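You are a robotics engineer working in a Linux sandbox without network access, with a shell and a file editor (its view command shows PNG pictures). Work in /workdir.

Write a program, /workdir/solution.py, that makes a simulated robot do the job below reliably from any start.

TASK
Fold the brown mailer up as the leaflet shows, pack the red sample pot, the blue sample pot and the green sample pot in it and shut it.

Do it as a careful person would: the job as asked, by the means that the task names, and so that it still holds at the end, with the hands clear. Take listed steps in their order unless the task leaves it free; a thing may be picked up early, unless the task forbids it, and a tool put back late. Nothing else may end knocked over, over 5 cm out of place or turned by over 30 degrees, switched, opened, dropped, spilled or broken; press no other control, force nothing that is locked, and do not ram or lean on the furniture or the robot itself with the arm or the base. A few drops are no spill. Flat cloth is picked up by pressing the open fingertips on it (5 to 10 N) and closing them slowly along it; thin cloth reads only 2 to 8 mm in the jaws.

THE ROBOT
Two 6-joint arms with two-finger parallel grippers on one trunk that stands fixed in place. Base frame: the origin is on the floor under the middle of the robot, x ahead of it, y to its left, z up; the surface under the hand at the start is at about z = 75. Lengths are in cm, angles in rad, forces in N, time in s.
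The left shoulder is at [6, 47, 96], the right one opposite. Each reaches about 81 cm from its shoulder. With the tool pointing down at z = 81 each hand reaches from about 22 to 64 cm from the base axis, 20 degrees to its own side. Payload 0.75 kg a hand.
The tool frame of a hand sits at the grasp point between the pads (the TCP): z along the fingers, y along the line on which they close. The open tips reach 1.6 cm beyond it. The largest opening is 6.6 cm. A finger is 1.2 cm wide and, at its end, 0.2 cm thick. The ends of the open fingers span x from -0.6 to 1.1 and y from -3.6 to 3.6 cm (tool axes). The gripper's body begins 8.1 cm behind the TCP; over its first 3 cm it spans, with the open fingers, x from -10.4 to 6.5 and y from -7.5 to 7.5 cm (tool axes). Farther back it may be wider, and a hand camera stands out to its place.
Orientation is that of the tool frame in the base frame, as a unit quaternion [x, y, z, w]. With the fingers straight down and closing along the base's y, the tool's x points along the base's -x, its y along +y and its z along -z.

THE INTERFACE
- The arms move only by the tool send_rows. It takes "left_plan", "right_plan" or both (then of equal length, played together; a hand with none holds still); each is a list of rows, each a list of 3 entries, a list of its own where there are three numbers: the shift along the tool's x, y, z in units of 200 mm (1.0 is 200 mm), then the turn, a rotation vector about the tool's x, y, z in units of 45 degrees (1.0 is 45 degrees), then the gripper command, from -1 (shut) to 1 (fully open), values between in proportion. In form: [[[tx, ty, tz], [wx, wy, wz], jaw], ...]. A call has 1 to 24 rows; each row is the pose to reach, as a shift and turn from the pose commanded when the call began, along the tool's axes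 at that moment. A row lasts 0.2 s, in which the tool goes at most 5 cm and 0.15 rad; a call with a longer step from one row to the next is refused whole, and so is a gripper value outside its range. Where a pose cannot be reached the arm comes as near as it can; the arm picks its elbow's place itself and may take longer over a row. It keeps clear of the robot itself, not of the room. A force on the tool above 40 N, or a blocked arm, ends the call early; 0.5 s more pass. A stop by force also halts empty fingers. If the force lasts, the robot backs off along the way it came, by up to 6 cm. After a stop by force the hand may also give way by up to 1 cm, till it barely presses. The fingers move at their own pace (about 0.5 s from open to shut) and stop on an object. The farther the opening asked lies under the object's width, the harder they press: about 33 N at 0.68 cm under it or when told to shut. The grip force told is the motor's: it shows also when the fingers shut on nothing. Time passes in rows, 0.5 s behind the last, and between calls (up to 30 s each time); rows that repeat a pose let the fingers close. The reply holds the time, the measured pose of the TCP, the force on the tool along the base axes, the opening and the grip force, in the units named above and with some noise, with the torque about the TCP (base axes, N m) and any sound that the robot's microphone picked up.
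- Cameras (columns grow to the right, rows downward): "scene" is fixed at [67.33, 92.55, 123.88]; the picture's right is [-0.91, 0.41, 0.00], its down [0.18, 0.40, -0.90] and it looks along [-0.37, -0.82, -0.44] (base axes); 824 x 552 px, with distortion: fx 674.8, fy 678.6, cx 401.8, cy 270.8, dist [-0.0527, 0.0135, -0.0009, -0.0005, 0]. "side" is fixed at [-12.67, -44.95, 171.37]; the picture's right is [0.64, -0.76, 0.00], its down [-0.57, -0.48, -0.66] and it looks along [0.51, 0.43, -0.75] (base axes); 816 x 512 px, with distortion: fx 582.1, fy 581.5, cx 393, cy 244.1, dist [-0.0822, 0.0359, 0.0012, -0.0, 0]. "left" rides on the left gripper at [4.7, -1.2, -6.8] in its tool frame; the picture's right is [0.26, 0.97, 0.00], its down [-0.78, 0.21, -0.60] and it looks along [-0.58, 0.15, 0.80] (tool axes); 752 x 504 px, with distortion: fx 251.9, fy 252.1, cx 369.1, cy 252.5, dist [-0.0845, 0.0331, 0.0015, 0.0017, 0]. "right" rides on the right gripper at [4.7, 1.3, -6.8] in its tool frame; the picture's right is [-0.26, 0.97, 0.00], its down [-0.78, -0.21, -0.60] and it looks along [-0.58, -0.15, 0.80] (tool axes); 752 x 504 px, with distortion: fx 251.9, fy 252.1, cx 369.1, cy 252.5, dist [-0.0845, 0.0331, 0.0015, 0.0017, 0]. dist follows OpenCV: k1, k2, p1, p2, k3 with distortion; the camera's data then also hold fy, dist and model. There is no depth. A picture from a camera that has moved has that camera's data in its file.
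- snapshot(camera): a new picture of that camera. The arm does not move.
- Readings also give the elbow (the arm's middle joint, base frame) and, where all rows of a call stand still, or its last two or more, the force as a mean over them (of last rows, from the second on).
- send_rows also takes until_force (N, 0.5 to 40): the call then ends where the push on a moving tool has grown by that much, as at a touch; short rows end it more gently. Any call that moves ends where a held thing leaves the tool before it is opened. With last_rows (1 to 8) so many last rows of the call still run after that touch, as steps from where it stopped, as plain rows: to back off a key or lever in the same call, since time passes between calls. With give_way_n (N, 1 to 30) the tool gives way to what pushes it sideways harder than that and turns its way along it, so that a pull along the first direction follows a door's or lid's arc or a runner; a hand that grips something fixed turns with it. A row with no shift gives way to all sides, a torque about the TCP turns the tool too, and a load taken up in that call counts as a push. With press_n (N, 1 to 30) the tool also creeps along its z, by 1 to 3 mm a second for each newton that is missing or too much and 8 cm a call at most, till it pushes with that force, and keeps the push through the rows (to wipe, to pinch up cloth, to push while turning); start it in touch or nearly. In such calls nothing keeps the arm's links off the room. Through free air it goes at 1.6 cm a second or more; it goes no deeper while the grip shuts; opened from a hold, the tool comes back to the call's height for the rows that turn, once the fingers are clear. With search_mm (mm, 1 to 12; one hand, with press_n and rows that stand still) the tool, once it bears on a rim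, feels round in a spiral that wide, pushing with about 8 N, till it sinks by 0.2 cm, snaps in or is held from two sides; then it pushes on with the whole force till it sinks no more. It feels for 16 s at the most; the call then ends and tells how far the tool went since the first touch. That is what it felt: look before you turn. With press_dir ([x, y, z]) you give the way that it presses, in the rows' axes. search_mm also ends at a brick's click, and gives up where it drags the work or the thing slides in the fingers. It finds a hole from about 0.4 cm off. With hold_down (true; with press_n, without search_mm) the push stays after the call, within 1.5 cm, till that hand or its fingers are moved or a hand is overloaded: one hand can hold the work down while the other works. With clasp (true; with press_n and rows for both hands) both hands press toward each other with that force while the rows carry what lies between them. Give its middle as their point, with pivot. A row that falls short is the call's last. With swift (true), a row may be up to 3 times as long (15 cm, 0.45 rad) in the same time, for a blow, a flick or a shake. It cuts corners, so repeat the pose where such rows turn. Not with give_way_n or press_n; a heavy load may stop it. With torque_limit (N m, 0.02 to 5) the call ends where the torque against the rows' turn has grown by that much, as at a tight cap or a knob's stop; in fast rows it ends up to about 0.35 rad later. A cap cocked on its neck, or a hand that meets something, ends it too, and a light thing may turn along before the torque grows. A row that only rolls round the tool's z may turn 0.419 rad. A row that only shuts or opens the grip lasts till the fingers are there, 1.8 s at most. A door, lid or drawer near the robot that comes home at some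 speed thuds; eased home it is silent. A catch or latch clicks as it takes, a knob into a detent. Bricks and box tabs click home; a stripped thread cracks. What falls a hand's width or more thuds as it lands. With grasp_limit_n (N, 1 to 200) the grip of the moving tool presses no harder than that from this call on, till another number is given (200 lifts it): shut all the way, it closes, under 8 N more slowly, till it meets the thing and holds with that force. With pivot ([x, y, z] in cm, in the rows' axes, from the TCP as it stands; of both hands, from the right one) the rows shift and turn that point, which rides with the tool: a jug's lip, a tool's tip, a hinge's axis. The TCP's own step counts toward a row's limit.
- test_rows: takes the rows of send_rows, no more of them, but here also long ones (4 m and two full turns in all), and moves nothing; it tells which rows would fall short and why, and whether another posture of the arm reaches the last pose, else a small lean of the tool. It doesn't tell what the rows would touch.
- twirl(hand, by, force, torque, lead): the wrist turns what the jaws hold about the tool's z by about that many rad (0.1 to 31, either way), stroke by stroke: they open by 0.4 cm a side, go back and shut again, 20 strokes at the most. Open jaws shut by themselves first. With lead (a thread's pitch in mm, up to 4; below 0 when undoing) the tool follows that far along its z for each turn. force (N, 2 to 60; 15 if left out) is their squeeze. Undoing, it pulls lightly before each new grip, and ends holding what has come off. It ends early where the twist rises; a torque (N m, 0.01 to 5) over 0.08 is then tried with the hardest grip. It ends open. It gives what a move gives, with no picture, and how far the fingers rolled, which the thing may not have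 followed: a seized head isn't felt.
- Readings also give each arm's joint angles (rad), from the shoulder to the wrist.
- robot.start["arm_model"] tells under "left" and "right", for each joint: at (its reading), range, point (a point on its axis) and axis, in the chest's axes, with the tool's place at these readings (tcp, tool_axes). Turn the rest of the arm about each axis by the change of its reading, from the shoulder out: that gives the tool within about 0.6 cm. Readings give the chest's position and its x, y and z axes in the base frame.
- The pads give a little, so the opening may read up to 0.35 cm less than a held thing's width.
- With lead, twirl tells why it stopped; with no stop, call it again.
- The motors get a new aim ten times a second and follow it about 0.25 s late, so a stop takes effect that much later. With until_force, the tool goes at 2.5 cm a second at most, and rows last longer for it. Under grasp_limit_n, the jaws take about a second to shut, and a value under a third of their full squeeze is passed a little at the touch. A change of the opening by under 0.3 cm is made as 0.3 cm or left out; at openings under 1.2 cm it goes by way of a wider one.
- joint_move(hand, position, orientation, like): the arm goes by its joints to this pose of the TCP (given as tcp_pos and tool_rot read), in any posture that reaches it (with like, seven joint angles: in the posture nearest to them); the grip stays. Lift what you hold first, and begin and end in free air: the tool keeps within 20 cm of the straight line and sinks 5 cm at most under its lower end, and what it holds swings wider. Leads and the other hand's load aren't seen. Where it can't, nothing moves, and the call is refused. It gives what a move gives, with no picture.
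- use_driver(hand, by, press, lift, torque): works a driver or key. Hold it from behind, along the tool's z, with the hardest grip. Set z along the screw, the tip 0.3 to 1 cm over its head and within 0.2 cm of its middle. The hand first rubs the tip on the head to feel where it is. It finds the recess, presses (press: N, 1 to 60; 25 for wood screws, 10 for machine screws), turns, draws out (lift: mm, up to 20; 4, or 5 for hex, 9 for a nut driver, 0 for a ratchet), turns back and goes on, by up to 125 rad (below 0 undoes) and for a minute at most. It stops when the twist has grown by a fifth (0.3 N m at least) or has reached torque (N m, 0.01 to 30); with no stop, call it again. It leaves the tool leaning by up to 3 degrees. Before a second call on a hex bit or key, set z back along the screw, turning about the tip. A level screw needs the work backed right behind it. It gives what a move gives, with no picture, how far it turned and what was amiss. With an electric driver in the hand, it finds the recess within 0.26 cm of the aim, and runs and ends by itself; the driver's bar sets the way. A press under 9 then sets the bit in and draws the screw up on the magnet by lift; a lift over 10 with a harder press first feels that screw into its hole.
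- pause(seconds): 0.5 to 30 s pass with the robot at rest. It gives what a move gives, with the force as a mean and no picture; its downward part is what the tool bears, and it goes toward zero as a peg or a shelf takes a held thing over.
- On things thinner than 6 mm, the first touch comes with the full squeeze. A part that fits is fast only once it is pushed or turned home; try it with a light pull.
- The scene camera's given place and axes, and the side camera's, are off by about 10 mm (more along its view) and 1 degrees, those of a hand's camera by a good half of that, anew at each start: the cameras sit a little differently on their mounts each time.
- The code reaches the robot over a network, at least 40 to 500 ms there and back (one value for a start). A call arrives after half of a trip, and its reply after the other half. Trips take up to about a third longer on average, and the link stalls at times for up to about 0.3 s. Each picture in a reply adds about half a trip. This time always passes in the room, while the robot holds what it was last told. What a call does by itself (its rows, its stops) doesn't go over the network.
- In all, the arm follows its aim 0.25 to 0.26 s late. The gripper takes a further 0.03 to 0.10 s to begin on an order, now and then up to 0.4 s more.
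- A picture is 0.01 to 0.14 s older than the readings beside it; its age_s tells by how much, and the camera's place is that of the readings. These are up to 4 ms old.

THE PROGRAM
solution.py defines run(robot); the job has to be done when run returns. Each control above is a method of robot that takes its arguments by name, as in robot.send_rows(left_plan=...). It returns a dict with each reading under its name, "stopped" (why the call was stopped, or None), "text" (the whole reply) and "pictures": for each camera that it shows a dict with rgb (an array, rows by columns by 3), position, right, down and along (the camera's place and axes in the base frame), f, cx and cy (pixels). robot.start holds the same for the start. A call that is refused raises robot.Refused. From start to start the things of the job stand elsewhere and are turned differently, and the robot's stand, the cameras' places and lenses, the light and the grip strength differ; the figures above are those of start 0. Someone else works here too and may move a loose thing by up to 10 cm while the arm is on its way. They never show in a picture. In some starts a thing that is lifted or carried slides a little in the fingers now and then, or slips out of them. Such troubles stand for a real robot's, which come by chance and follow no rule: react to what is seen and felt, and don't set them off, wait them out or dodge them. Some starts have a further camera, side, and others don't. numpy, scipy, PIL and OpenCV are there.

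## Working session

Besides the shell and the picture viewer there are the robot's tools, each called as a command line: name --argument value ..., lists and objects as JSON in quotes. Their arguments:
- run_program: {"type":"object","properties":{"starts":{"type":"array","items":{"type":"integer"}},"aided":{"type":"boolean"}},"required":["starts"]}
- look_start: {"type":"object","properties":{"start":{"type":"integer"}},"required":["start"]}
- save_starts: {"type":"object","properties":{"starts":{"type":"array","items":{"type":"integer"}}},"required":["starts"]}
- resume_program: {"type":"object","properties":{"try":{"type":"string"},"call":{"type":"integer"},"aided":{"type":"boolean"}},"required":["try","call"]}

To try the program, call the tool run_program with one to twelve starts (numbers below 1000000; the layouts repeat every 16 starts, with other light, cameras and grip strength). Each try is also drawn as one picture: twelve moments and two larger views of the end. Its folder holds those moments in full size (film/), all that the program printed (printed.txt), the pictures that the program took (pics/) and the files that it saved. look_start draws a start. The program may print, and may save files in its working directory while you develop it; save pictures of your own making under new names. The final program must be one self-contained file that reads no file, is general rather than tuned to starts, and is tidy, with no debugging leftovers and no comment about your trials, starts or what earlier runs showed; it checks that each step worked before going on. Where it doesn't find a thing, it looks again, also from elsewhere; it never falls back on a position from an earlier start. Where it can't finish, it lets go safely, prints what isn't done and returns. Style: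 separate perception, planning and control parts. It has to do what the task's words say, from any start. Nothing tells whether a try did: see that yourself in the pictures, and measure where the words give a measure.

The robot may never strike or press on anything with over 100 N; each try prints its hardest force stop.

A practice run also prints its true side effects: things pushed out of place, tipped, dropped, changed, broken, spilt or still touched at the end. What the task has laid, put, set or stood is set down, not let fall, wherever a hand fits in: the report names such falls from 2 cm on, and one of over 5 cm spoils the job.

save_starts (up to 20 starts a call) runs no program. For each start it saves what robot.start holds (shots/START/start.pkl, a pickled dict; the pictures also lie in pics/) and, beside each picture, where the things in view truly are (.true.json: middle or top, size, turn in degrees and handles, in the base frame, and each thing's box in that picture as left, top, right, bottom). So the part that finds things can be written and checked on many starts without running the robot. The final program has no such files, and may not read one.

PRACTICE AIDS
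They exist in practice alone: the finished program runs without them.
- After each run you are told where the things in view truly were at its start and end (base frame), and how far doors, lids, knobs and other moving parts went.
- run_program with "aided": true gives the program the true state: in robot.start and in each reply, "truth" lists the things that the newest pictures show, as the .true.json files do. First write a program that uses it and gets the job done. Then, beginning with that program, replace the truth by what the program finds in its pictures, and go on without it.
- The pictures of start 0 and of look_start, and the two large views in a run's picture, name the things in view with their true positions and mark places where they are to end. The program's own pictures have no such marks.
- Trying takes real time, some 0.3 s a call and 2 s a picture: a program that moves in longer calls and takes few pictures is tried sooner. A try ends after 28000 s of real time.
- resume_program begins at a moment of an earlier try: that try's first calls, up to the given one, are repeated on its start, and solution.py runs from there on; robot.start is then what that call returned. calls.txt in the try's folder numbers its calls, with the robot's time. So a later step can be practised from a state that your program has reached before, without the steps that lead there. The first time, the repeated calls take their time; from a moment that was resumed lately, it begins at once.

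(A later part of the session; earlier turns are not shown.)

```bash
cd /workdir && cat src/a_base.py src/b_model.py
```

```text
"""Folds the brown mailer, packs the three sample pots in it and shuts it.

Lengths are in cm, forces in N, and angles in degrees (joint angles in rad).
The parts are: geometry, models, perception, planning, control and the job itself.
"""
import re
from collections import namedtuple
from contextlib import suppress
from copy import copy
from functools import partial

import cv2
import numpy as np
from scipy.optimize import least_squares
from scipy.sparse.csgraph import dijkstra
from scipy.spatial import cKDTree
from scipy.spatial.distance import cdist
from scipy.spatial.transform import Rotation

TABLE = 75.0
UP = np.array([0.0, 0.0, 1.0])
HANDS = ("left", "right")
COLOURS = ("red", "blue", "green")


class Trouble(Exception):
    """A step did not go as planned."""


# ======================================================================================
# Geometry
# ======================================================================================

def unit(v):
    return np.asarray(v, float) / np.linalg.norm(v)


def cos_sin(degrees):
    return np.cos(np.radians(degrees)), np.sin(np.radians(degrees))


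def pose(rotation, position):
    T = np.eye(4)
    T[:3, :3], T[:3, 3] = rotation, position
    return T


def inverse(T):
    return pose(T[:3, :3].T, -T[:3, :3].T @ T[:3, 3])


def apply(T, points):
    return np.asarray(points, float) @ T[:3, :3].T + T[:3, 3]


def shifted(T, shift):
    return pose(T[:3, :3], T[:3, 3] + shift)


def rot_exp(vector):
    return Rotation.from_rotvec(vector).as_matrix()


def rot_log(matrix):
    return Rotation.from_matrix(matrix).as_rotvec()


def rot_y(rad):
    c, s = np.cos(rad), np.sin(rad)
    return np.array([[c, 0, s], [0, 1.0, 0], [-s, 0, c]])


def rot_z(rad):
    c, s = np.cos(rad), np.sin(rad)
    return np.array([[c, -s, 0], [s, c, 0], [0, 0, 1.0]])


def turn_about(point, axis, degrees):
    """The motion that turns space about an axis through a point."""
    R = rot_exp(np.radians(degrees) * np.asarray(axis, float))
    return pose(R, point - R @ point)


def nudged(T, change):
    """T shifted by change[:3] and turned about its own origin by change[3:]."""
    return pose(rot_exp(change[3:]) @ T[:3, :3], T[:3, 3] + change[:3])


def difference(A, B):
    """The change that nudges B into A."""
    return np.r_[A[:3, 3] - B[:3, 3], rot_log(A[:3, :3] @ B[:3, :3].T)]


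def apart(A, B):
    """Distance (cm) and angle (rad) between two poses."""
    change = difference(A, B)
    return np.linalg.norm(change[:3]), np.linalg.norm(change[3:])


def blend(A, B, share):
    return nudged(A, share * difference(B, A))


def on_table(x, y, heading):
    return pose(rot_z(np.radians(heading)), [x, y, TABLE])


def heading_of(T):
    return np.degrees(np.arctan2(T[1, 0], T[0, 0]))


def spot_of(T):
    return np.r_[T[:2, 3], heading_of(T)]


def leaning(azimuth, lean, roll=0.0):
    """Fingers leaning from straight down toward an azimuth; at roll 0 they close levelly."""
    azimuth, lean, roll = np.radians([azimuth, lean, roll])
    return rot_z(azimuth) @ rot_y(-lean) @ np.diag([-1.0, 1, -1]) @ rot_z(roll)


def fingers_along(direction, closing):
    z = unit(direction)
    y = unit(closing - z * (z @ closing))
    return np.c_[np.cross(y, z), y, z]


def polygon_grid(corners, step):
    """Points that fill a convex polygon."""
    corners = np.array(corners, float)
    low, high = corners.min(0), corners.max(0)
    counts = np.maximum(np.round((high - low) / step), 1).astype(int)
    axes = [low[i] + (np.arange(counts[i]) + 0.5) * (high[i] - low[i]) / counts[i] for i in (0, 1)]
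    grid = np.stack(np.meshgrid(*axes), -1).reshape(-1, 2)
    outline = corners.astype(np.float32)
    return grid[[cv2.pointPolygonTest(outline, tuple(map(float, p)), False) >= 0 for p in grid]]


def at_height(points, z):
    return np.c_[points, np.full(len(points), z)]
# ======================================================================================
# Models: the mailer and the robot
# ======================================================================================
# The mailer's frame lies under the middle of its base: u toward the lid, v to the left.
# A side is +1 (left) or -1 (right); an end is +1 (back, with the lid) or -1 (front).

CARD = 0.3
HALF_DEPTH, HALF_WIDTH, WALL = 5.9, 9.0, 6.3
STRIP_HINGE, STRIP_TOP, INNER_WALL = 9.3, 0.7, 6.1
EAR, LID, TUCK, WING, WING_HINGE = 5.3, 11.45, 5.55, 5.25, 8.25
POT_RADIUS, POT_HEIGHT, BOARD = 1.9, 3.4, 0.5
LABEL = [(14, -6), (22, -6), (22, 6), (14, 6)]
SIDE_NAMES, END_NAMES = {1: "left", -1: "right"}, {1: "back", -1: "front"}

Panel = namedtuple("Panel", "parent hinge axis corners rim along fill")


def ear_name(end, side):
    return f"{SIDE_NAMES[side]} {END_NAMES[end]} ear"


def part_name(side, part):
    return f"{SIDE_NAMES[side]} {part}"


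def make_panel(parent, hinge, outward, corners):
    corners = np.array(corners, float)
    rim, along = [], []
    for a, b in zip(corners, np.roll(corners, -1, 0)):
        count = max(1, round(np.linalg.norm(b - a) / 0.5))
        for i in range(count):
            rim += [[*(a + (b - a) * (i + 0.5) / count), z] for z in (-CARD / 2, CARD / 2)]
            along += [[*unit(b - a), 0]] * 2
    return Panel(parent, np.array([*hinge, 0.0]), np.array([outward[1], -outward[0], 0.0]), corners,
                 np.array(rim), np.array(along), at_height(polygon_grid(corners, 0.9), 0))


def make_panels():
    """The blank as it lies flat; each panel hangs on its parent by a crease."""
    def rectangle(u0, u1, v0, v1):
        return [(u0, v0), (u1, v0), (u1, v1), (u0, v1)]
    ear = [(6.3, 9.0), (11.9, 9.0), (11.9, 11.5), (10.3, 14.3), (6.3, 14.3)]
    wing = [(12.6, 8.25), (22.9, 8.25), (21.2, 13.5), (17.6, 13.55), (16.0, 12.65), (14.6, 11.6), (13.4, 10.1)]
    tuck = [(23.65, -7.7), (27.6, -7.7), (28.7, -7.2), (29.2, -6.2),
            (29.2, 6.2), (28.7, 7.2), (27.6, 7.7), (23.65, 7.7)]
    panels = {"base": make_panel(None, (0, 0), (1, 0), rectangle(-5.9, 5.9, -9.3, 9.3)),
              "front": make_panel("base", (-5.9, 0), (-1, 0), rectangle(-12.2, -5.9, -9, 9)),
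              "back": make_panel("base", (5.9, 0), (1, 0), rectangle(5.9, 12.2, -9, 9)),
              "lid": make_panel("back", (12.2, 0), (1, 0), rectangle(12.2, 23.65, -8.25, 8.25)),
              "tuck": make_panel("lid", (23.65, 0), (1, 0), tuck)}
    for side in SIDE_NAMES:
        outer, top, inner = (part_name(side, part) for part in ("outer", "top", "inner"))
        parts = [(ear_name(end, side), END_NAMES[end], 9.0, np.multiply(ear, (end, 1))) for end in END_NAMES]
        parts += [(part_name(side, "wing"), "lid", 8.25, wing),
                  (outer, "base", 9.3, rectangle(-6.05, 6.05, 9.3, 15.6)),
                  (top, outer, 15.6, rectangle(-5.45, 5.45, 15.6, 16.3)),
                  (inner, top, 16.3, rectangle(-5.45, 5.45, 16.3, 22.4))]
        for name, parent, hinge, corners in parts:
            panels[name] = make_panel(parent, (0, hinge * side), (0, side), np.multiply(corners, (1, side)))
    return panels


PANELS = make_panels()


def carried_by(hinge, name):
    """Whether a panel moves with a crease."""
    return name is not None and (name == hinge or carried_by(hinge, PANELS[name].parent))


class Mailer:
    """Where the mailer stands and how far each crease is folded."""

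    def __init__(self, place, angles=None):
        self.place = place
        self.angles = {name: 0.0 for name in PANELS} | (angles or {})
        self.frames = {"base": place @ pose(np.eye(3), UP * CARD / 2)}
        for name, panel in PANELS.items():
            if panel.parent:
                self.frames[name] = self.frames[panel.parent] @ turn_about(panel.hinge, panel.axis, self.angles[name])

    def placed(self, place):
        return Mailer(place, self.angles)

    def folded(self, angles):
        return Mailer(self.place, self.angles | angles)

    def carrying(self, name, angles):
        """The place at which a mailer with other angles has this panel where it is now."""
        return self.frames[name] @ inverse(self.folded(angles).frames[name]) @ self.place

    def points(self, names=PANELS, rims=True):
        """Points all over the named panels."""
        return np.vstack([apply(self.frames[name], np.vstack([PANELS[name].fill, PANELS[name].rim[::2]]) if rims
                                else PANELS[name].fill) for name in names])

    def point(self, *local):
        return apply(self.place, local)

    def direction(self, *local):
        return self.place[:3, :3] @ local

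    def strip(self, side):
        """How far the outer and the inner wall on this side have turned from flat."""
        outer, top, inner = (self.angles[part_name(side, part)] for part in ("outer", "top", "inner"))
        return outer, outer + top + inner

    def locked(self, side):
        outer, inner = self.strip(side)
        return outer > 82 and inner > 255


def crease_moment(angle, length):
    """The moment (N cm) that a crease of this length takes to fold it so far."""
    return 2.2 * length * np.radians(min(angle, 0.4 * angle + 7.2))


def strip_shape(side, outer, inner):
    """The creases of a side strip whose outer and inner walls have turned by these angles from flat."""
    top = np.interp(inner - outer, [0, 28, 100, 180], [0, 26, 40, 90])
    return {part_name(side, "outer"): outer, part_name(side, "top"): top, part_name(side, "inner"): inner - outer - top}


def tray_shape():
    """The creases once the four walls stand and are locked."""
    shape = {"front": 90, "back": 90, "lid": 0}
    for side in SIDE_NAMES:
        shape |= strip_shape(side, 90, 270) | {ear_name(end, side): 90 for end in END_NAMES}
    return shape


def lying_flat(angles):
    """The creases of the strips that only the table has bent."""
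    return {name: 0 for side in SIDE_NAMES if angles[part_name(side, "outer")] < 15 for name in strip_shape(side, 0, 0)}


# Poses of a hand are those of its tip frame: the tool's axes, midway between the fingertips.
TIP = pose(np.eye(3), [0.44, 0.0, 1.6])
OPEN = 6.6
JOINTS = [0, 1, 3, 4, 5, 6]
BENT_ELBOW, BENT_WRIST = 0.75, 0.3
PLATFORM_FRONT, PLATFORM_TOP = 18.0, 83.3


class Arm:
    """Kinematics of one arm, from its joint angles to its tip frame."""
    UPPER, FORE, HAND = np.array([5.955, 0, 30.0]), 30.0, 19.97
    TIGHTEST_ELBOW = 2.72

    def __init__(self, start, name):
        model = start["arm_model"][name]
        self.shoulder = np.array(model["point"][1]) + np.round(start["chest position"], 1)
        self.sense = model["axis"][0][2]
        self.limits = np.array(model["range"])[JOINTS]
        self.limits[2, 1] = min(self.limits[2, 1], self.TIGHTEST_ELBOW)

    def chain(self, q):
        """The tip frame, and a point on each joint's axis and that axis."""
        R0 = rot_z(self.sense * q[0])
        R1 = R0 @ rot_y(q[1])
        R2 = R1 @ rot_y(q[2])
        R3 = R2 @ rot_z(self.sense * q[3])
        R4 = R3 @ rot_y(q[4])
        R5 = R4 @ rot_z(self.sense * q[5])
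        elbow = self.shoulder + R1 @ self.UPPER
        wrist = elbow + R2[:, 2] * self.FORE
        axes = [self.sense * UP, R0[:, 1], R1[:, 1], self.sense * R2[:, 2], R3[:, 1], self.sense * R4[:, 2]]
        return (pose(R5, wrist + R5[:, 2] * self.HAND) @ TIP,
                np.array([self.shoulder, self.shoulder, elbow, wrist, wrist, wrist]), np.array(axes))

    def forward(self, q):
        return self.chain(q)[0]

    def room(self, q):
        """How far the joints are from their nearest limit."""
        return np.minimum(q - self.limits[:, 0], self.limits[:, 1] - q).min()

    def postures(self, T):
        """The elbow-up joint angles that give this tip frame."""
        reach = apply(T, -TIP[:3, 3] - UP * self.HAND) - self.shoulder
        upper, crook = np.linalg.norm(self.UPPER), np.arctan2(self.UPPER[0], self.UPPER[2])
        cosine = (reach @ reach - upper ** 2 - self.FORE ** 2) / (2 * upper * self.FORE)
        if abs(cosine) >= 1:
            return []
        yaw, bend = np.arctan2(reach[1], reach[0]), np.arccos(cosine)
        lift = (np.arctan2(np.hypot(*reach[:2]), reach[2]) - crook
                - np.arctan2(self.FORE * np.sin(bend), upper + self.FORE * cosine))
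        W = (rot_z(yaw) @ rot_y(lift + bend + crook)).T @ T[:3, :3]
        return [np.array([self.sense * yaw, lift, bend + crook, self.sense * np.arctan2(k * W[1, 2], k * W[0, 2]),
                          k * np.arccos(np.clip(W[2, 2], -1, 1)), self.sense * np.arctan2(k * W[2, 1], -k * W[2, 0])])
                for k in (1, -1)]

    def balls(self, q, width):
        """Spheres (x, y, z, radius) that cover the gripper and the arm's links."""
        T, points, _ = self.chain(q)
        links = np.vstack([np.linspace(points[3], points[2], 9)[1:], np.linspace(points[2], points[1], 7)[1:-1]])
        return np.vstack([gripper_balls(T, width), at_height(links, 3.2)])

    def extent(self, q):
        """How far ahead, and how far from the robot's axis, the gripper reaches."""
        x, y, _ = apply(self.forward(q), GRIPPER[:, :3]).T
        return np.array([(x + GRIPPER[:, 3]).max(), (np.hypot(x, y) + GRIPPER[:, 3]).max()])


def make_gripper():
    """Spheres in the tip frame: x, y, z, radius, and the finger they ride on (0 for the body)."""
    balls = []
    for finger in (1, -1):
        for back in (0.4, 1.2, 2.2, 3.4, 4.8, 6.3, 7.8):
            half = 0.1 + min(back, 6.8) * 0.17
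            spread = 0.6 + min(back, 6.8) * 0.35 - half
            for x in [0] if back < 1 else [-spread, spread] if back < 3 else [-spread, 0, spread]:
                balls.append([x - 0.06 * back, finger * half, -back, max(half, 0.35), finger])
    balls += [[x, y, -11.2, 1.7, 0] for x in (-2.0, 1.2) for y in np.linspace(-6, 6, 7)]
    balls += [[4.2, y, z, 2.1, 0] for y in (-1.2, 1.2) for z in (-9.8, -11.6)]
    balls += [[-8.4, y, z, 2.5, 0] for y in (-1, 1) for z in (-14.4, -16.1)] + [[-4.9, 0, -14.6, 2, 0]]
    return np.array(balls + [[-0.44, 0, z, 3.6, 0] for z in (-14.6, -18.1, -21.6)])


GRIPPER = make_gripper()
FINGER_BALLS = np.count_nonzero(GRIPPER[:, 4])


def gripper_balls(T, width):
    return np.c_[apply(T, GRIPPER[:, :3] + np.outer(GRIPPER[:, 4], [0, width / 2, 0])), GRIPPER[:, 3]]


def out_of_sight(eye, points, balls):
    """Which points the robot's platform or the spheres hide from the eye."""
    rays, to_balls = points - eye, balls[:, :3] - eye
    lengths = np.linalg.norm(rays, axis=1, keepdims=True)
    along = rays / lengths @ to_balls.T
    behind_balls = ((to_balls ** 2).sum(1) - along ** 2 < balls[:, 3] ** 2) & (along > 0) & (along < lengths)
    at_top = eye[0] + rays[:, 0] * np.clip((PLATFORM_TOP - eye[2]) / (rays[:, 2] + 1e-9), 0, 1)
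    return behind_balls.any(1) | (np.minimum(at_top, points[:, 0]) < PLATFORM_FRONT + 1) & (points[:, 2] < PLATFORM_TOP)
```

```bash
cd /workdir && grep -n -A200 "step\|roll" runs/054_start3/log.txt | tail -75 | cut -c1-220; echo; head -60 runs/055_start3/log.txt | cut -c1-220
```

```text
7:== step4 done: call 225 t=462 cpu=2
8-  [234] pinched F=1.6 r tip [-5.3 -6.5  2.5] err [ 0.2 -0.2  0.2] felt [ 1.  3. -1.] w 1.1
9-  [242] look#3 m=0.99 e=258 [34.6 14.5 -0.7] tilt [ -2.3 -10.6] front=102 back=83 lbe=8 lfe=7 lt=12 rbe=95 rfe=92 | TRUE [34.7, 14.5] 0.0 tilt11 front=88 back=83 lbe=5 lfe=6 lo=3 lt=4 li=5 rbe=97 rfe=96
10:== step5 done: call 243 t=503 cpu=1
11-  [257] look#4 m=1.00 e=294 [34.6 14.4 -0.8] tilt [-3.  -9.7] front=102 back=84 lbe=8 lfe=7 lt=12 rbe=95 rfe=92 ro=53 rt=19 ri=16 | TRUE [34.6, 14.5] 0.0 tilt10 front=87 back=83 lbe=5 lfe=6 lo=3 lt=4 li=5 rbe=97 rfe=9
12-== j.raise_strip(-1) done: call 258 t=542 cpu=1
13-  place [34.64 14.29 -0.83]
14-  [268] grip l tip [-5.8  3.   3.4] err [-0.1 -0.   0.1] felt [-1.  2.  5.] w 0.19
15-  [273] look#5 m=1.00 e=204 [34.5 14.  -1. ] tilt [0.8 8.2] front=102 back=83 lbe=8 lfe=7 rbe=95 rfe=92 ro=53 rt=19 ri=16 | TRUE [34.6, 14.1] -1.0 tilt8 front=89 back=82 lbe=5 lfe=6 rbe=96 rfe=96 ro=51 rt=33
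16-== j.lower_side(-1) done: call 274 t=567 cpu=0
17-  [284] st2 F=0.1 [-3.1, -9.1, 0.8] r tip [ 0.3 -9.8  9.7] err [ 0.7 -0.4  0.2] felt [0. 1. 0.] w 2.83
18-   TRUE [34.5, 14.1] -1.0 tilt8 front=90 back=81 lbe=5 lfe=6 rbe=96 rfe=96 ro=80 rt=43 ri=4
19-  [286] st3 F=0.1 [-3.8, -11.9, 0.2] r tip [ 0.1 -8.   8.9] err [ 0.9 -0.4  0.4] felt [0. 1. 0.] w 3.79
20-   TRUE [34.5, 14.1] -1.0 tilt8 front=90 back=81 lbe=5 lfe=6 rbe=96 rfe=96 ro=90 rt=51 ri=6
21-  [288] st4 F=0.1 [-3.6, -10.5, 3.0] r tip [ 0.  -7.6  8. ] err [ 1.  -0.5  0.4] felt [-1. -0.  1.] w 4.37
22-   TRUE [34.5, 14.1] -1.0 tilt8 front=90 back=81 lbe=5 lfe=6 rbe=96 rfe=96 ro=90 rt=63 ri=8
23-  [290] st5 F=0.2 [-2.5, -10.6, 3.0] r tip [-0.1 -7.4  6.8] err [ 1.1 -0.5  0.4] felt [ 0.  1. -0.] w 4.66
24-   TRUE [34.5, 14.1] -1.0 tilt8 front=90 back=82 lbe=5 lfe=6 rbe=97 rfe=96 ro=90 rt=77 ri=13
25-  [292] st6 F=0.1 [-0.3, -5.2, 5.0] r tip [-0.2 -7.2  5.7] err [ 1.2 -0.7  0.3] felt [-0.  0. -1.] w 4.66
26-   TRUE [34.5, 14.1] -1.0 tilt8 front=90 back=82 lbe=5 lfe=6 rbe=97 rfe=96 ro=91 rt=79 ri=28
27-  [294] st7 F=0.6 [-1.9, -3.8, 3.5] r tip [-0.3 -7.9  4.2] err [ 1.3 -0.2  0.8] felt [ 0.  0. -0.] w 4.39
28-   TRUE [34.5, 14.1] -1.0 tilt8 front=90 back=82 lbe=5 lfe=6 rbe=93 rfe=96 ro=90 rt=80 ri=54
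29-  [296] st8 F=0.6 [0.1, 3.9, 4.3] r tip [-0.2 -8.5  3. ] err [1.2 0.3 1.2] felt [-1. -1.  1.] w 3.89
30-   TRUE [34.5, 14.1] -1.0 tilt8 front=90 back=83 lbe=5 lfe=6 rbe=89 rfe=93 ro=88 rt=82 ri=70
31-  [298] held F=0.3 [-2.3, -3.6, 2.9] r tip [-0.2 -8.7  2.7] err [1.2 0.5 1.5] felt [-1. -1.  1.] w 3.89
32-   TRUE [34.5, 14.0] -1.0 tilt7 front=90 back=84 lbe=5 lfe=6 rbe=89 rfe=92 ro=89 rt=86 ri=71
33-  [300] st9 F=1.3 [1.3, 3.0, 5.0] r tip [-0.6 -8.7  1.7] err [1.6 0.4 1.6] felt [-1. -1.  1.] w 2.83
34-   TRUE [34.4, 13.9] -2.0 tilt7 front=90 back=84 lbe=5 lfe=6 rbe=89 rfe=90 ro=89 rt=86 ri=79
35-  [302] st10 F=9.8 [-0.6, 0.1, 14.3] r tip [-0.8 -8.6  1.6] err [1.8 0.  1. ] felt [ 1.  1. -3.] w 1.9
36-   TRUE [34.3, 13.9] -2.0 tilt7 front=90 back=84 lbe=5 lfe=6 rbe=89 rfe=90 ro=89 rt=80 ri=89
37-  [304] send_rows stopped in row 3 (right hand): the held thing left the tool; the commanded pose is now the measured one []
38-  [305] st11 F=2.2 [3.8, 9.2, 1.7] r tip [-0.9 -9.1  1.1] err [1.9 0.2 1.3] felt [-0. -1. -1.] w 1.08
39-   TRUE [34.3, 13.9] -2.0 tilt7 front=90 back=84 lbe=5 lfe=5 rbe=90 rfe=90 ro=90 rt=79 ri=101
40-  [307] sq8 F=10.8 [-1.0, -0.6, 1.5] r tip [-1.  -9.2  1. ] err [2.  0.2 1.3] felt [-0. -0.  0.] w 0.89
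41-   TRUE [34.3, 13.8] -3.0 tilt7 front=90 back=84 lbe=5 lfe=5 rbe=90 rfe=90 ro=90 rt=80 ri=101
42-  [309] send_rows None ['heard: click, click']
43-  [309] p20 F=11.3 [2.4, 10.8, 12.2] r tip [-1.4 -9.3  1. ] err [2.4 0.3 1.3] felt [ 0. -2. -6.] w 0.89
44-   TRUE [34.1, 13.7] -3.0 tilt7 front=90 back=87 lbe=5 lfe=5 rbe=90 rfe=90 ro=90 rt=80 ri=100
45-  [311] full F=11.0 [1.9, 9.5, 11.2] r tip [-1.2 -9.3  1.1] err [2.2 0.3 1.3] felt [ 0. -2. -5.] w 0.89
46-   TRUE [34.1, 13.6] -4.0 tilt7 front=90 back=88 lbe=5 lfe=5 rbe=90 rfe=90 ro=90 rt=80 ri=100
47-  [320] look#20 m=1.00 e=195 [34.6 13.7 -1.9] tilt [1.9 3.8] front=102 back=86 lbe=8 lfe=7 rbe=95 rfe=92 ro=89 rt=90 ri=90 | TRUE [34.5, 13.8] -2.0 tilt4 front=90 back=88 lbe=5 lfe=5 rbe=90 rfe=90 ro=90 rt=80 ri=99
48:== roll2 done: call 321 t=635 cpu=2

  [287] st6 F=0.1 [-1.6, -8.1, 5.0] r tip [ 0.1 -7.7  5.7] err [ 0.9 -0.4  0.3] felt [-0.  0.  1.] w 4.37
        [82.0, 96.5, 90.6, 78.2, 31.2]
  [289] st7 F=0.3 [1.3, 3.1, 6.3] r tip [ 0.  -7.8  4.7] err [ 1.  -0.4  0.5] felt [-0. -1.  1.] w 4.08
        [82.3, 94.1, 90.2, 79.4, 48.6]
  [291] st8 F=0.5 [-2.0, -2.2, 3.2] r tip [ 0.1 -8.5  3.5] err [0.9 0.1 1. ] felt [-0. -1.  2.] w 3.55
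        [83.0, 89.3, 88.5, 82.5, 68.6]
  [293] held F=0.5 [-1.9, -1.1, 3.0] r tip [ 0.1 -8.6  3.4] err [0.9 0.2 1.1] felt [-1. -1.  3.] w 3.55
        [83.5, 89.3, 88.6, 85.0, 68.6]
  [295] st9 F=0.8 [-0.4, -1.9, 3.9] r tip [-0.  -8.8  2.5] err [1.  0.4 1.1] felt [ 0. -0.  0.] w 2.62
        [83.7, 89.4, 89.0, 85.5, 80.4]
  [297] st10 F=10.4 [-0.2, 2.4, 11.6] r tip [-0.  -8.5  2.5] err [ 1.  -0.2  0.5] felt [-0. -1. -0.] w 1.85
        [83.7, 89.4, 89.0, 83.0, 84.2]
  [299] send_rows stopped in row 3 (right hand): the held thing left the tool; the commanded pose is now the measured one []
  [300] st11 F=1.8 [1.3, 4.8, 0.6] r tip [-0.1 -8.9  2. ] err [ 1.1 -0.1  0.7] felt [-1. -2.  2.] w 1.08
        [83.7, 89.6, 89.9, 69.3, 109.6]
  [302] sq8 F=10.5 [-0.4, 3.1, 0.1] r tip [-0.1 -9.   2.1] err [1.1 0.  0.7] felt [-0. -1.  1.] w 0.86
        [83.7, 89.6, 90.0, 70.3, 109.8]
  [304] wait F=10.6 [-0.1, 2.5, 0.1] r tip [-0.1 -9.   2.1] err [1.1 0.  0.7] felt [-0. -1.  1.] w 0.89
        [83.7, 89.6, 90.0, 70.3, 109.8]
  [306] p10 F=10.7 [0.6, 5.5, 5.7] r tip [-0.3 -9.1  2. ] err [1.3 0.1 0.7] felt [-0. -1.  1.] w 0.89
        [83.7, 89.6, 89.9, 70.8, 109.3]
  [308] p15 F=10.4 [1.6, 3.5, 9.7] r tip [-0.4 -9.1  2. ] err [1.4 0.2 0.7] felt [-0. -1. -2.] w 0.89
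        [83.7, 89.5, 89.8, 73.9, 106.3]
  [310] p20 F=11.6 [7.6, 11.0, 13.0] r tip [-0.6 -9.3  1.9] err [1.6 0.3 0.9] felt [-1. -2. -3.] w 0.89
        [83.7, 89.5, 89.8, 76.3, 103.9]
  [312] full F=11.4 [4.4, 10.0, 13.3] r tip [-0.7 -9.3  1.8] err [1.7 0.4 1. ] felt [-1. -2. -2.] w 0.89
        [83.7, 89.5, 89.7, 78.9, 101.4]
  [321] look#1 m=1.00 e=208 [34.7 13.9 -1. ] tilt [-0.9  4.7] front=102 back=82 lbe=8 lfe=7 rbe=95 rfe=92 ro=90 rt=90 ri=90 | TRUE [34.6, 13.9] -1.0 tilt6 front=87 back=83 lbe=5 lfe=5 rbe=90 rfe=90 ro=90 rt=78 ri=102
== roll2 done: call 322 t=634 cpu=2
  place [34.65 13.66 -1.  ]
  [339] grip r tip [-5.8  0.8  3.2] err [-0.1  0.   0.3] felt [-1. -3.  4.] w 0.19
  [346] look#2 m=1.00 e=228 [34.5 13.5 -0.6] tilt [-7.   3.4] front=102 back=83 lbe=8 lfe=7 rbe=95 rfe=92 ro=90 rt=90 ri=90 | TRUE [34.6, 13.5] -1.0 tilt8 front=83 back=83 lbe=5 lfe=5 rbe=90 rfe=90 ro=90 rt=78 ri=102
  [353] look#3 m=1.00 e=227 [34.4 13.4 -0.7] tilt [-0.3  9. ] front=102 back=84 lbe=8 lfe=7 rbe=95 rfe=92 ro=90 rt=90 ri=90 | TRUE [34.6, 13.4] -1.0 tilt9 front=90 back=83 lbe=5 lfe=5 rbe=90 rfe=90 ro=90 rt=77 ri=102
  [364] pinched F=0.7 l tip [5.3 6.7 2.8] err [-0.3 -0.  -0.1] felt [-0.  0.  0.] w 1.08
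  [372] look#4 m=0.99 e=203 [34.4 13.3 -0.6] tilt [-1.2  6.6] front=102 back=92 lbe=94 lfe=7 rbe=95 rfe=92 ro=90 rt=90 ri=90 | TRUE [34.5, 13.2] -1.0 tilt6 front=90 back=91 lbe=97 lfe=5 rbe=90 rfe=90 ro=90 rt=77 ri=102
  [379] look#5 m=0.99 e=232 [34.7 13.9  0.3] tilt [-5. 13.] front=102 back=91 lbe=94 lfe=7 rbe=95 rfe=92 ro=90 rt=90 ri=90 | TRUE [34.8, 13.9] -1.0 tilt14 front=84 back=91 lbe=97 lfe=5 rbe=90 rfe=90 ro=90 rt=77 ri=102
  [386] look#6 m=0.99 e=215 [34.2 13.5 -0.4] tilt [-0.5  9.7] front=102 back=91 lbe=94 lfe=7 rbe=95 rfe=92 ro=90 rt=90 ri=90 | TRUE [34.2, 13.4] -1.0 tilt9 front=90 back=91 lbe=97 lfe=5 rbe=90 rfe=90 ro=90 rt=77 ri=102
== step7 done: call 387 t=744 cpu=2
  [397] pinched F=1.3 l tip [-5.3  6.7  2.5] err [ 0.2 -0.   0.2] felt [ 0. -1. -1.] w 1.2
  [404] look#7 m=0.99 e=223 [34.1 13.3 -0.2] tilt [-2.3  7.2] front=84 back=93 lbe=94 lfe=92 rbe=95 rfe=92 ro=90 rt=90 ri=90 | TRUE [34.2, 13.2] -1.0 tilt7 front=90 back=91 lbe=97 lfe=94 rbe=90 rfe=90 ro=90 rt=77 ri=102
  [412] look#8 m=0.99 e=242 [34.7 13.8 -0.1] tilt [-2.6 11.9] front=84 back=90 lbe=94 lfe=92 rbe=95 rfe=92 ro=90 rt=90 ri=90 | TRUE [34.8, 13.7] -1.0 tilt12 front=86 back=90 lbe=97 lfe=94 rbe=90 rfe=90 ro=90 rt=77 ri=102
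== step8 done: call 413 t=797 cpu=1
  [428] look#9 m=0.99 e=263 [34.6 14.1  0.2] tilt [-2.4 11.7] front=84 back=91 lbe=94 lfe=92 lo=54 lt=29 li=5 rbe=95 rfe=92 ro=90 rt=90 ri=90 | TRUE [34.8, 13.7] -1.0 tilt12 front=87 back=90 lbe=97 lfe=94 lo=52 lt=32 li=
== j.raise_strip(1) done: call 429 t=837 cpu=1
  place [34.61 14.1   0.2 ]
  [444] grip r tip [-6.  -2.9  3.4] err [ 0.1 -0.1  0.1] felt [-1. -2.  4.] w 0.19
  [452] look#10 m=0.98 e=283 [34.7 12.7  0.1] tilt [-4.9  0.4] front=84 back=90 lbe=94 lfe=92 lo=54 lt=29 li=5 rbe=95 rfe=92 ro=90 rt=90 ri=90 | TRUE [34.8, 12.1] 0.0 tilt4 front=86 back=88 lbe=97 lfe=94 lo=50 lt=32 li=2
  [460] look#11 m=0.98 e=258 [34.3 14.2  0.2] tilt [-2.2 -0. ] front=84 back=91 lbe=94 lfe=92 lo=54 lt=29 li=5 rbe=95 rfe=92 ro=90 rt=90 ri=90 | TRUE [34.5, 13.5] 0.0 tilt0 front=90 back=88 lbe=97 lfe=94 lo=49 lt=32 li=2
== j.lower_side(1) done: call 461 t=886 cpu=1
```

```bash
cd /workdir && sed -n 1,235p src/c_see.py
```

```text
# ======================================================================================
# Perception
# ======================================================================================

def sample(image, pixels):
    flat = pixels.reshape(-1, 2).astype(np.float32)
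    padded = np.zeros((-(-len(flat) // 1024) * 1024 or 1024, 2), np.float32)
    padded[:len(flat)] = flat
    values = cv2.remap(np.asarray(image, np.float32), padded.reshape(-1, 1024, 2), None, cv2.INTER_LINEAR)
    return values.reshape(len(padded), *image.shape[2:])[:len(flat)].reshape(*pixels.shape[:-1], *image.shape[2:])


class View:
    """An undistorted, white-balanced picture with its camera's pose."""

    def __init__(self, picture):
        self.focal = np.array([picture["f"], picture.get("fy", picture["f"])])
        self.centre = np.array([picture["cx"], picture["cy"]])
        U, _, V = np.linalg.svd(np.c_[picture["right"], picture["down"], picture["along"]])
        self.camera = pose(U @ V, picture["position"])
        K = np.array([[self.focal[0], 0, self.centre[0]], [0, self.focal[1], self.centre[1]], [0, 0, 1]])
        lens = np.array(picture.get("dist", np.zeros(5)), float)
        rgb = cv2.undistort(np.ascontiguousarray(picture["rgb"]), K, lens)
        self.shape = rgb.shape[:2]
        seen = cv2.undistort(np.full(self.shape, 255, np.uint8), K, lens)
        self.valid = cv2.erode(seen, np.ones((3, 3), np.uint8), borderValue=0) > 250
        smooth = cv2.GaussianBlur(rgb.astype(np.float32), (0, 0), 0.8)
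        light = smooth.mean(2)
        tint = smooth / (light[..., None] + 1)
        grey = ((light > np.percentile(light, 40)) & (light < 245) & self.valid
                & (np.abs(tint[..., 0] - tint[..., 2]) < 0.25))
        self.rgb = smooth / np.median(tint[grey], 0)
        red, green, blue = self.rgb.transpose(2, 0, 1)
        self.light = self.rgb.mean(2)
        self.amber = red - blue
        self.warmth = self.amber / (red + blue + 12)
        hue = (red - green) / np.maximum(self.amber, 1)
        self.card = (self.warmth > 0.085) & (hue > 0.2) & (hue < 0.8) & self.valid
        self.white = 1.25 * np.median(self.light[self.card]) if self.card.sum() > 3000 else np.median(self.light[grey])
        self.bare = (self.warmth < 0.05) & (self.light > 0.45 * self.white) & self.valid

    def hide(self, balls):
        """Where the robot is in the way, the picture tells nothing of what lies behind."""
        pixels = np.stack(np.meshgrid(*(np.arange(2, size, 4) for size in self.shape[::-1])), -1)
        points = self.on_plane(pixels.reshape(-1, 2), TABLE)
        hidden = out_of_sight(self.camera[:3, 3], points, balls) & (apply(inverse(self.camera), points)[:, 2] > 0)
        hidden = cv2.dilate(hidden.reshape(pixels.shape[:2]).astype(np.uint8), np.ones((3, 3), np.uint8))
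        self.bare &= cv2.resize(hidden, self.shape[::-1], interpolation=cv2.INTER_NEAREST) == 0
        return self

    def project(self, points, camera=None):
        local = apply(inverse(self.camera if camera is None else camera), points)
        return local[..., :2] / np.maximum(local[..., 2:], 1e-3) * self.focal + self.centre

    def on_plane(self, pixels, z):
        pixels = np.asarray(pixels, float)
        rays = np.concatenate([(pixels - self.centre) / self.focal, np.ones_like(pixels[..., :1])], -1)
        rays = rays @ self.camera[:3, :3].T
        return self.camera[:3, 3] + rays * (z - self.camera[2, 3]) / rays[..., 2:]

    def pixel_rate(self, points, normals, camera):
        """How fast the pixels move along their normals as the points move."""
        local = apply(inverse(camera), points)
        rate = normals * self.focal / local[:, 2:]
        return np.c_[rate, -(rate * local[:, :2]).sum(1) / local[:, 2]] @ camera[:3, :3].T

    def normals(self, points, tangents, camera):
        """Pixels of points on an edge, the edge's normals there and its length in pixels per cm."""
        pixels = self.project(points, camera)
        along = (self.project(points + 0.05 * tangents, camera) - pixels) / 0.05
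        size = np.linalg.norm(along, axis=1) + 1e-9
        return pixels, along[:, ::-1] * [1, -1] / size[:, None], size


def profiles(pixels, normals, reach):
    """Offsets, and the pixels at these offsets along each normal."""
    offsets = np.arange(-reach - 3, reach + 4.0)
    return offsets, pixels[:, None] + offsets[:, None] * normals[:, None]


def step_position(values, offsets, best):
    """Where exactly each profile rises, round its best index."""
    window = values[np.arange(len(values))[:, None], best[:, None] + np.arange(7)]
    rise = np.maximum(np.diff(window), 0) ** 2
    return offsets[best] + 0.5 + (rise * np.arange(6)).sum(1) / (rise.sum(1) + 1e-9)


def robust_step(jacobian, errors, prior, sigmas, reach):
    """One damped step of a fit that shrugs off wrong edges; also gives the fit's information."""
    step, damping = np.zeros(len(sigmas)), np.diag(1 / sigmas ** 2)
    for i in range(6):
        scale = max(0.6, reach / (3 + 2 * i))
        weights = 1 / (1 + ((errors - jacobian @ step) / scale) ** 2) / scale ** 2 / 6
        information = jacobian.T @ (weights[:, None] * jacobian) + damping
        step = np.linalg.solve(information, jacobian.T @ (weights * errors) - damping @ prior)
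    return step, information


def sigmas_of(cm, degrees):
    return np.r_[np.broadcast_to(cm, 3), np.radians(np.broadcast_to(degrees, 3))]


# ---- the hand cameras on their mounts

def finger_edges(view, mount, width):
    """Points on the fingertips' outline (tip frame), their pixels and outward normals."""
    points, tangents, inside = [], [], []
    for finger in (1, -1):
        near, far = np.array([0.5, finger * width / 2, 0]), np.array([-0.5, finger * width / 2, 0])
        outer = near + [0, finger * 0.15, 0]
        outer_way, far_way = np.array([0.21, finger * 0.411, -1]), np.array([-0.339, finger * 0.088, -1])
        for start, way, shares in ((outer, outer_way, np.linspace(0.2, 3, 12)), (far, far_way, np.linspace(0.2, 3, 12)),
                                   (far, near - far, np.linspace(0.15, 0.85, 8))):
            points += [start + way * share for share in shares]
            tangents += [way] * len(shares)
            inside += [(outer + far + outer_way + far_way) / 2] * len(shares)
    pixels, normals, _ = view.normals(np.array(points), np.array(tangents), mount)
    outward = np.sign(((pixels - view.project(inside, mount)) * normals).sum(1))
    return np.array(points), pixels, normals * outward[:, None]


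def find_mount(view, nominal, width):
    """The camera's pose in the tip frame, from the open fingers in its picture; None if they don't show."""
    points, _, normals = finger_edges(view, nominal, width)
    steps = np.arange(-1.8, 1.81, 0.2)
    shifts = np.stack(np.meshgrid(steps, steps, steps), -1).reshape(-1, 3)
    pixels = view.project(points[None] - shifts[:, None], nominal)
    log_red = np.log(cv2.GaussianBlur(view.rgb[..., 0], (0, 0), 1.5) + 10)
    contrast = np.clip(sample(log_red, pixels + 4 * normals) - sample(log_red, pixels - 4 * normals), -0.5, 0.5)
    mount = shifted(nominal, shifts[np.argmax(contrast.mean(1) - 0.01 * (shifts ** 2).sum(1))])
    for reach in (8, 5, 3, 3):
        points, pixels, normals = finger_edges(view, mount, width)
        offsets, line = profiles(pixels, normals, reach)
        red = sample(view.rgb[..., 0], line)
        rise = (red[:, 4:-2] - red[:, 2:-4]) / (red[:, 4:-2] + red[:, 2:-4] + 10)
        errors, found = step_position(red, offsets, rise.argmax(1)), rise.max(1) > 0.1
        rate = view.pixel_rate(points, normals, mount)
        jacobian = -np.c_[rate, np.cross(points - mount[:3, 3], rate)]
        step, _ = robust_step(jacobian[found], errors[found], difference(mount, nominal), sigmas_of(0.6, 0.5), reach)
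        mount = nudged(mount, step)
    return mount if np.mean(found & (np.abs(errors) < 1)) > 0.6 else None


# ---- the mailer

def in_front(corners, near=0.8):
    """The part of a polygon (camera frame) that lies before the lens."""
    kept = []
    for a, b in zip(corners, np.roll(corners, -1, 0)):
        if a[2] > near:
            kept.append(a)
        if (a[2] > near) != (b[2] > near):
            kept.append(a + (b - a) * (near - a[2]) / (b[2] - a[2]))
    return np.array(kept)


def silhouette(view, mailer, camera):
    mask, to_camera = np.zeros(view.shape, np.uint8), inverse(camera)
    for name, panel in PANELS.items():
        for z in (-CARD / 2, 0, CARD / 2):
            corners = in_front(apply(to_camera @ mailer.frames[name], at_height(panel.corners, z)))
            if len(corners) > 2:
                cv2.fillPoly(mask, [np.round(view.project(corners, np.eye(4)) * 8).astype(np.int32)], 1, 8, 3)
    return cv2.morphologyEx(mask, cv2.MORPH_CLOSE, np.ones((3, 3), np.uint8))


RIM_OWNERS = np.concatenate([[name] * len(panel.rim) for name, panel in PANELS.items()])
RIM_CARRIERS = {hinge: np.array([carried_by(hinge, name) for name in RIM_OWNERS]) for hinge in PANELS}


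def outline(view, mailer, camera):
    """The model's rim points on its silhouette: their indices, places, pixels and outward normals."""
    mask = silhouette(view, mailer, camera).astype(np.float32)
    points = np.vstack([apply(mailer.frames[name], panel.rim) for name, panel in PANELS.items()])
    tangents = np.vstack([panel.along @ mailer.frames[name][:3, :3].T for name, panel in PANELS.items()])
    pixels, normals, size = view.normals(points, tangents, camera)
    ahead, behind = sample(mask, pixels + 2.5 * normals), sample(mask, pixels - 2.5 * normals)
    normals[ahead > behind] *= -1
    twins = pixels.reshape(-1, 2, 2)[:, ::-1].reshape(-1, 2)
    depth = apply(inverse(camera), points)[:, 2]
    keep = ((np.abs(ahead - behind) > 0.9) & (((pixels - twins) * normals).sum(1) >= 0) & (depth > 2)
            & (pixels > 3).all(1) & (pixels < np.array(view.shape[::-1]) - 4).all(1)
            & (size * depth / view.focal[0] > 0.24))
    return np.flatnonzero(keep), points[keep], pixels[keep], normals[keep]


def card_edges(view, pixels, normals, reach):
    """How far along each normal the brown ends against a bare background, and whether it does."""
    offsets, line = profiles(pixels, normals, reach)
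    amber, card, warmth, light, valid = (sample(image, line) for image in
                                         (view.amber, view.card, view.warmth, view.light, view.valid))
    drop = (amber[:, 2:-4] - amber[:, 4:-2]) / np.maximum(amber[:, :-6], 4)
    good = ((card[:, :-6] > 0.5) & (warmth[:, 6:] < 0.5 * warmth[:, :-6]) & (valid[:, 6:] > 0.99)
            & (light[:, 6:] > 0.33 * view.white) & (drop > 0.2))
    best = np.argmax(np.where(good, np.minimum(drop, 0.6) - 0.25 * np.abs(offsets[3:-3]) / reach, -9), 1)
    return step_position(-amber, offsets, best), good.any(1)


STANDING = sigmas_of([5, 5, 0.02], [0.1, 0.1, 15])
HELD = sigmas_of([1, 1, 0.5], 3)
FIXED = sigmas_of(0.001, 0.001)
KNOWN_CAMERA, LOOSE_CAMERA = sigmas_of(0.08, 0.3), sigmas_of(3, 10)
Fit = namedtuple("Fit", "mailer cameras match edges spread")


def fit_mailer(views, guess, hinges=None, freedom=STANDING, camera_slack=KNOWN_CAMERA,
               reaches=(25, 20, 12, 8, 5, 3, 3)):
    """Fits the model's outline to the pictures; hinges maps the free creases to how unsure they are."""
    hinges = hinges or {}
    mailer, cameras, own = guess, [view.camera for view in views], 6 + len(hinges)
    sigmas = np.r_[freedom, list(hinges.values()), np.tile(camera_slack, len(views))]
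    for reach in reaches:
        jacobians, errors, hits = [], [], 0
        for i, (view, camera) in enumerate(zip(views, cameras)):
            index, points, pixels, normals = outline(view, mailer, camera)
            error, found = card_edges(view, pixels, normals, reach)
            rate = view.pixel_rate(points, normals, camera)
            J = np.zeros((len(points), len(sigmas)))
            J[:, :6] = np.c_[rate, np.cross(points - mailer.place[:3, 3], rate)]
            for k, name in enumerate(hinges):
                frame, panel = mailer.frames[name], PANELS[name]
                swing = np.cross(frame[:3, :3] @ panel.axis, points - apply(frame, panel.hinge))
                J[:, 6 + k] = np.radians((rate * swing).sum(1)) * RIM_CARRIERS[name][index]
            J[:, own + 6 * i:own + 6 * i + 6] = -np.c_[rate, np.cross(points - camera[:3, 3], rate)]
            jacobians.append(J[found])
            errors.append(error[found])
            hits += np.sum(found & (np.abs(error) < 1.5))
        prior = np.r_[difference(mailer.place, guess.place), [mailer.angles[n] - guess.angles[n] for n in hinges],
                      np.ravel([difference(camera, view.camera) for camera, view in zip(cameras, views)])]
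        step, information = robust_step(np.vstack(jacobians), np.concatenate(errors), prior, sigmas, reach)
        mailer = Mailer(nudged(mailer.place, step[:6]),
                        mailer.angles | {name: mailer.angles[name] + step[6 + k] for k, name in enumerate(hinges)})
        cameras = [nudged(camera, change) for camera, change in zip(cameras, step[own:].reshape(-1, 6))]
    spread = np.sqrt(np.diag(np.linalg.inv(information)))
    match = min(agreement(view, mailer, camera) for view, camera in zip(views, cameras))
```

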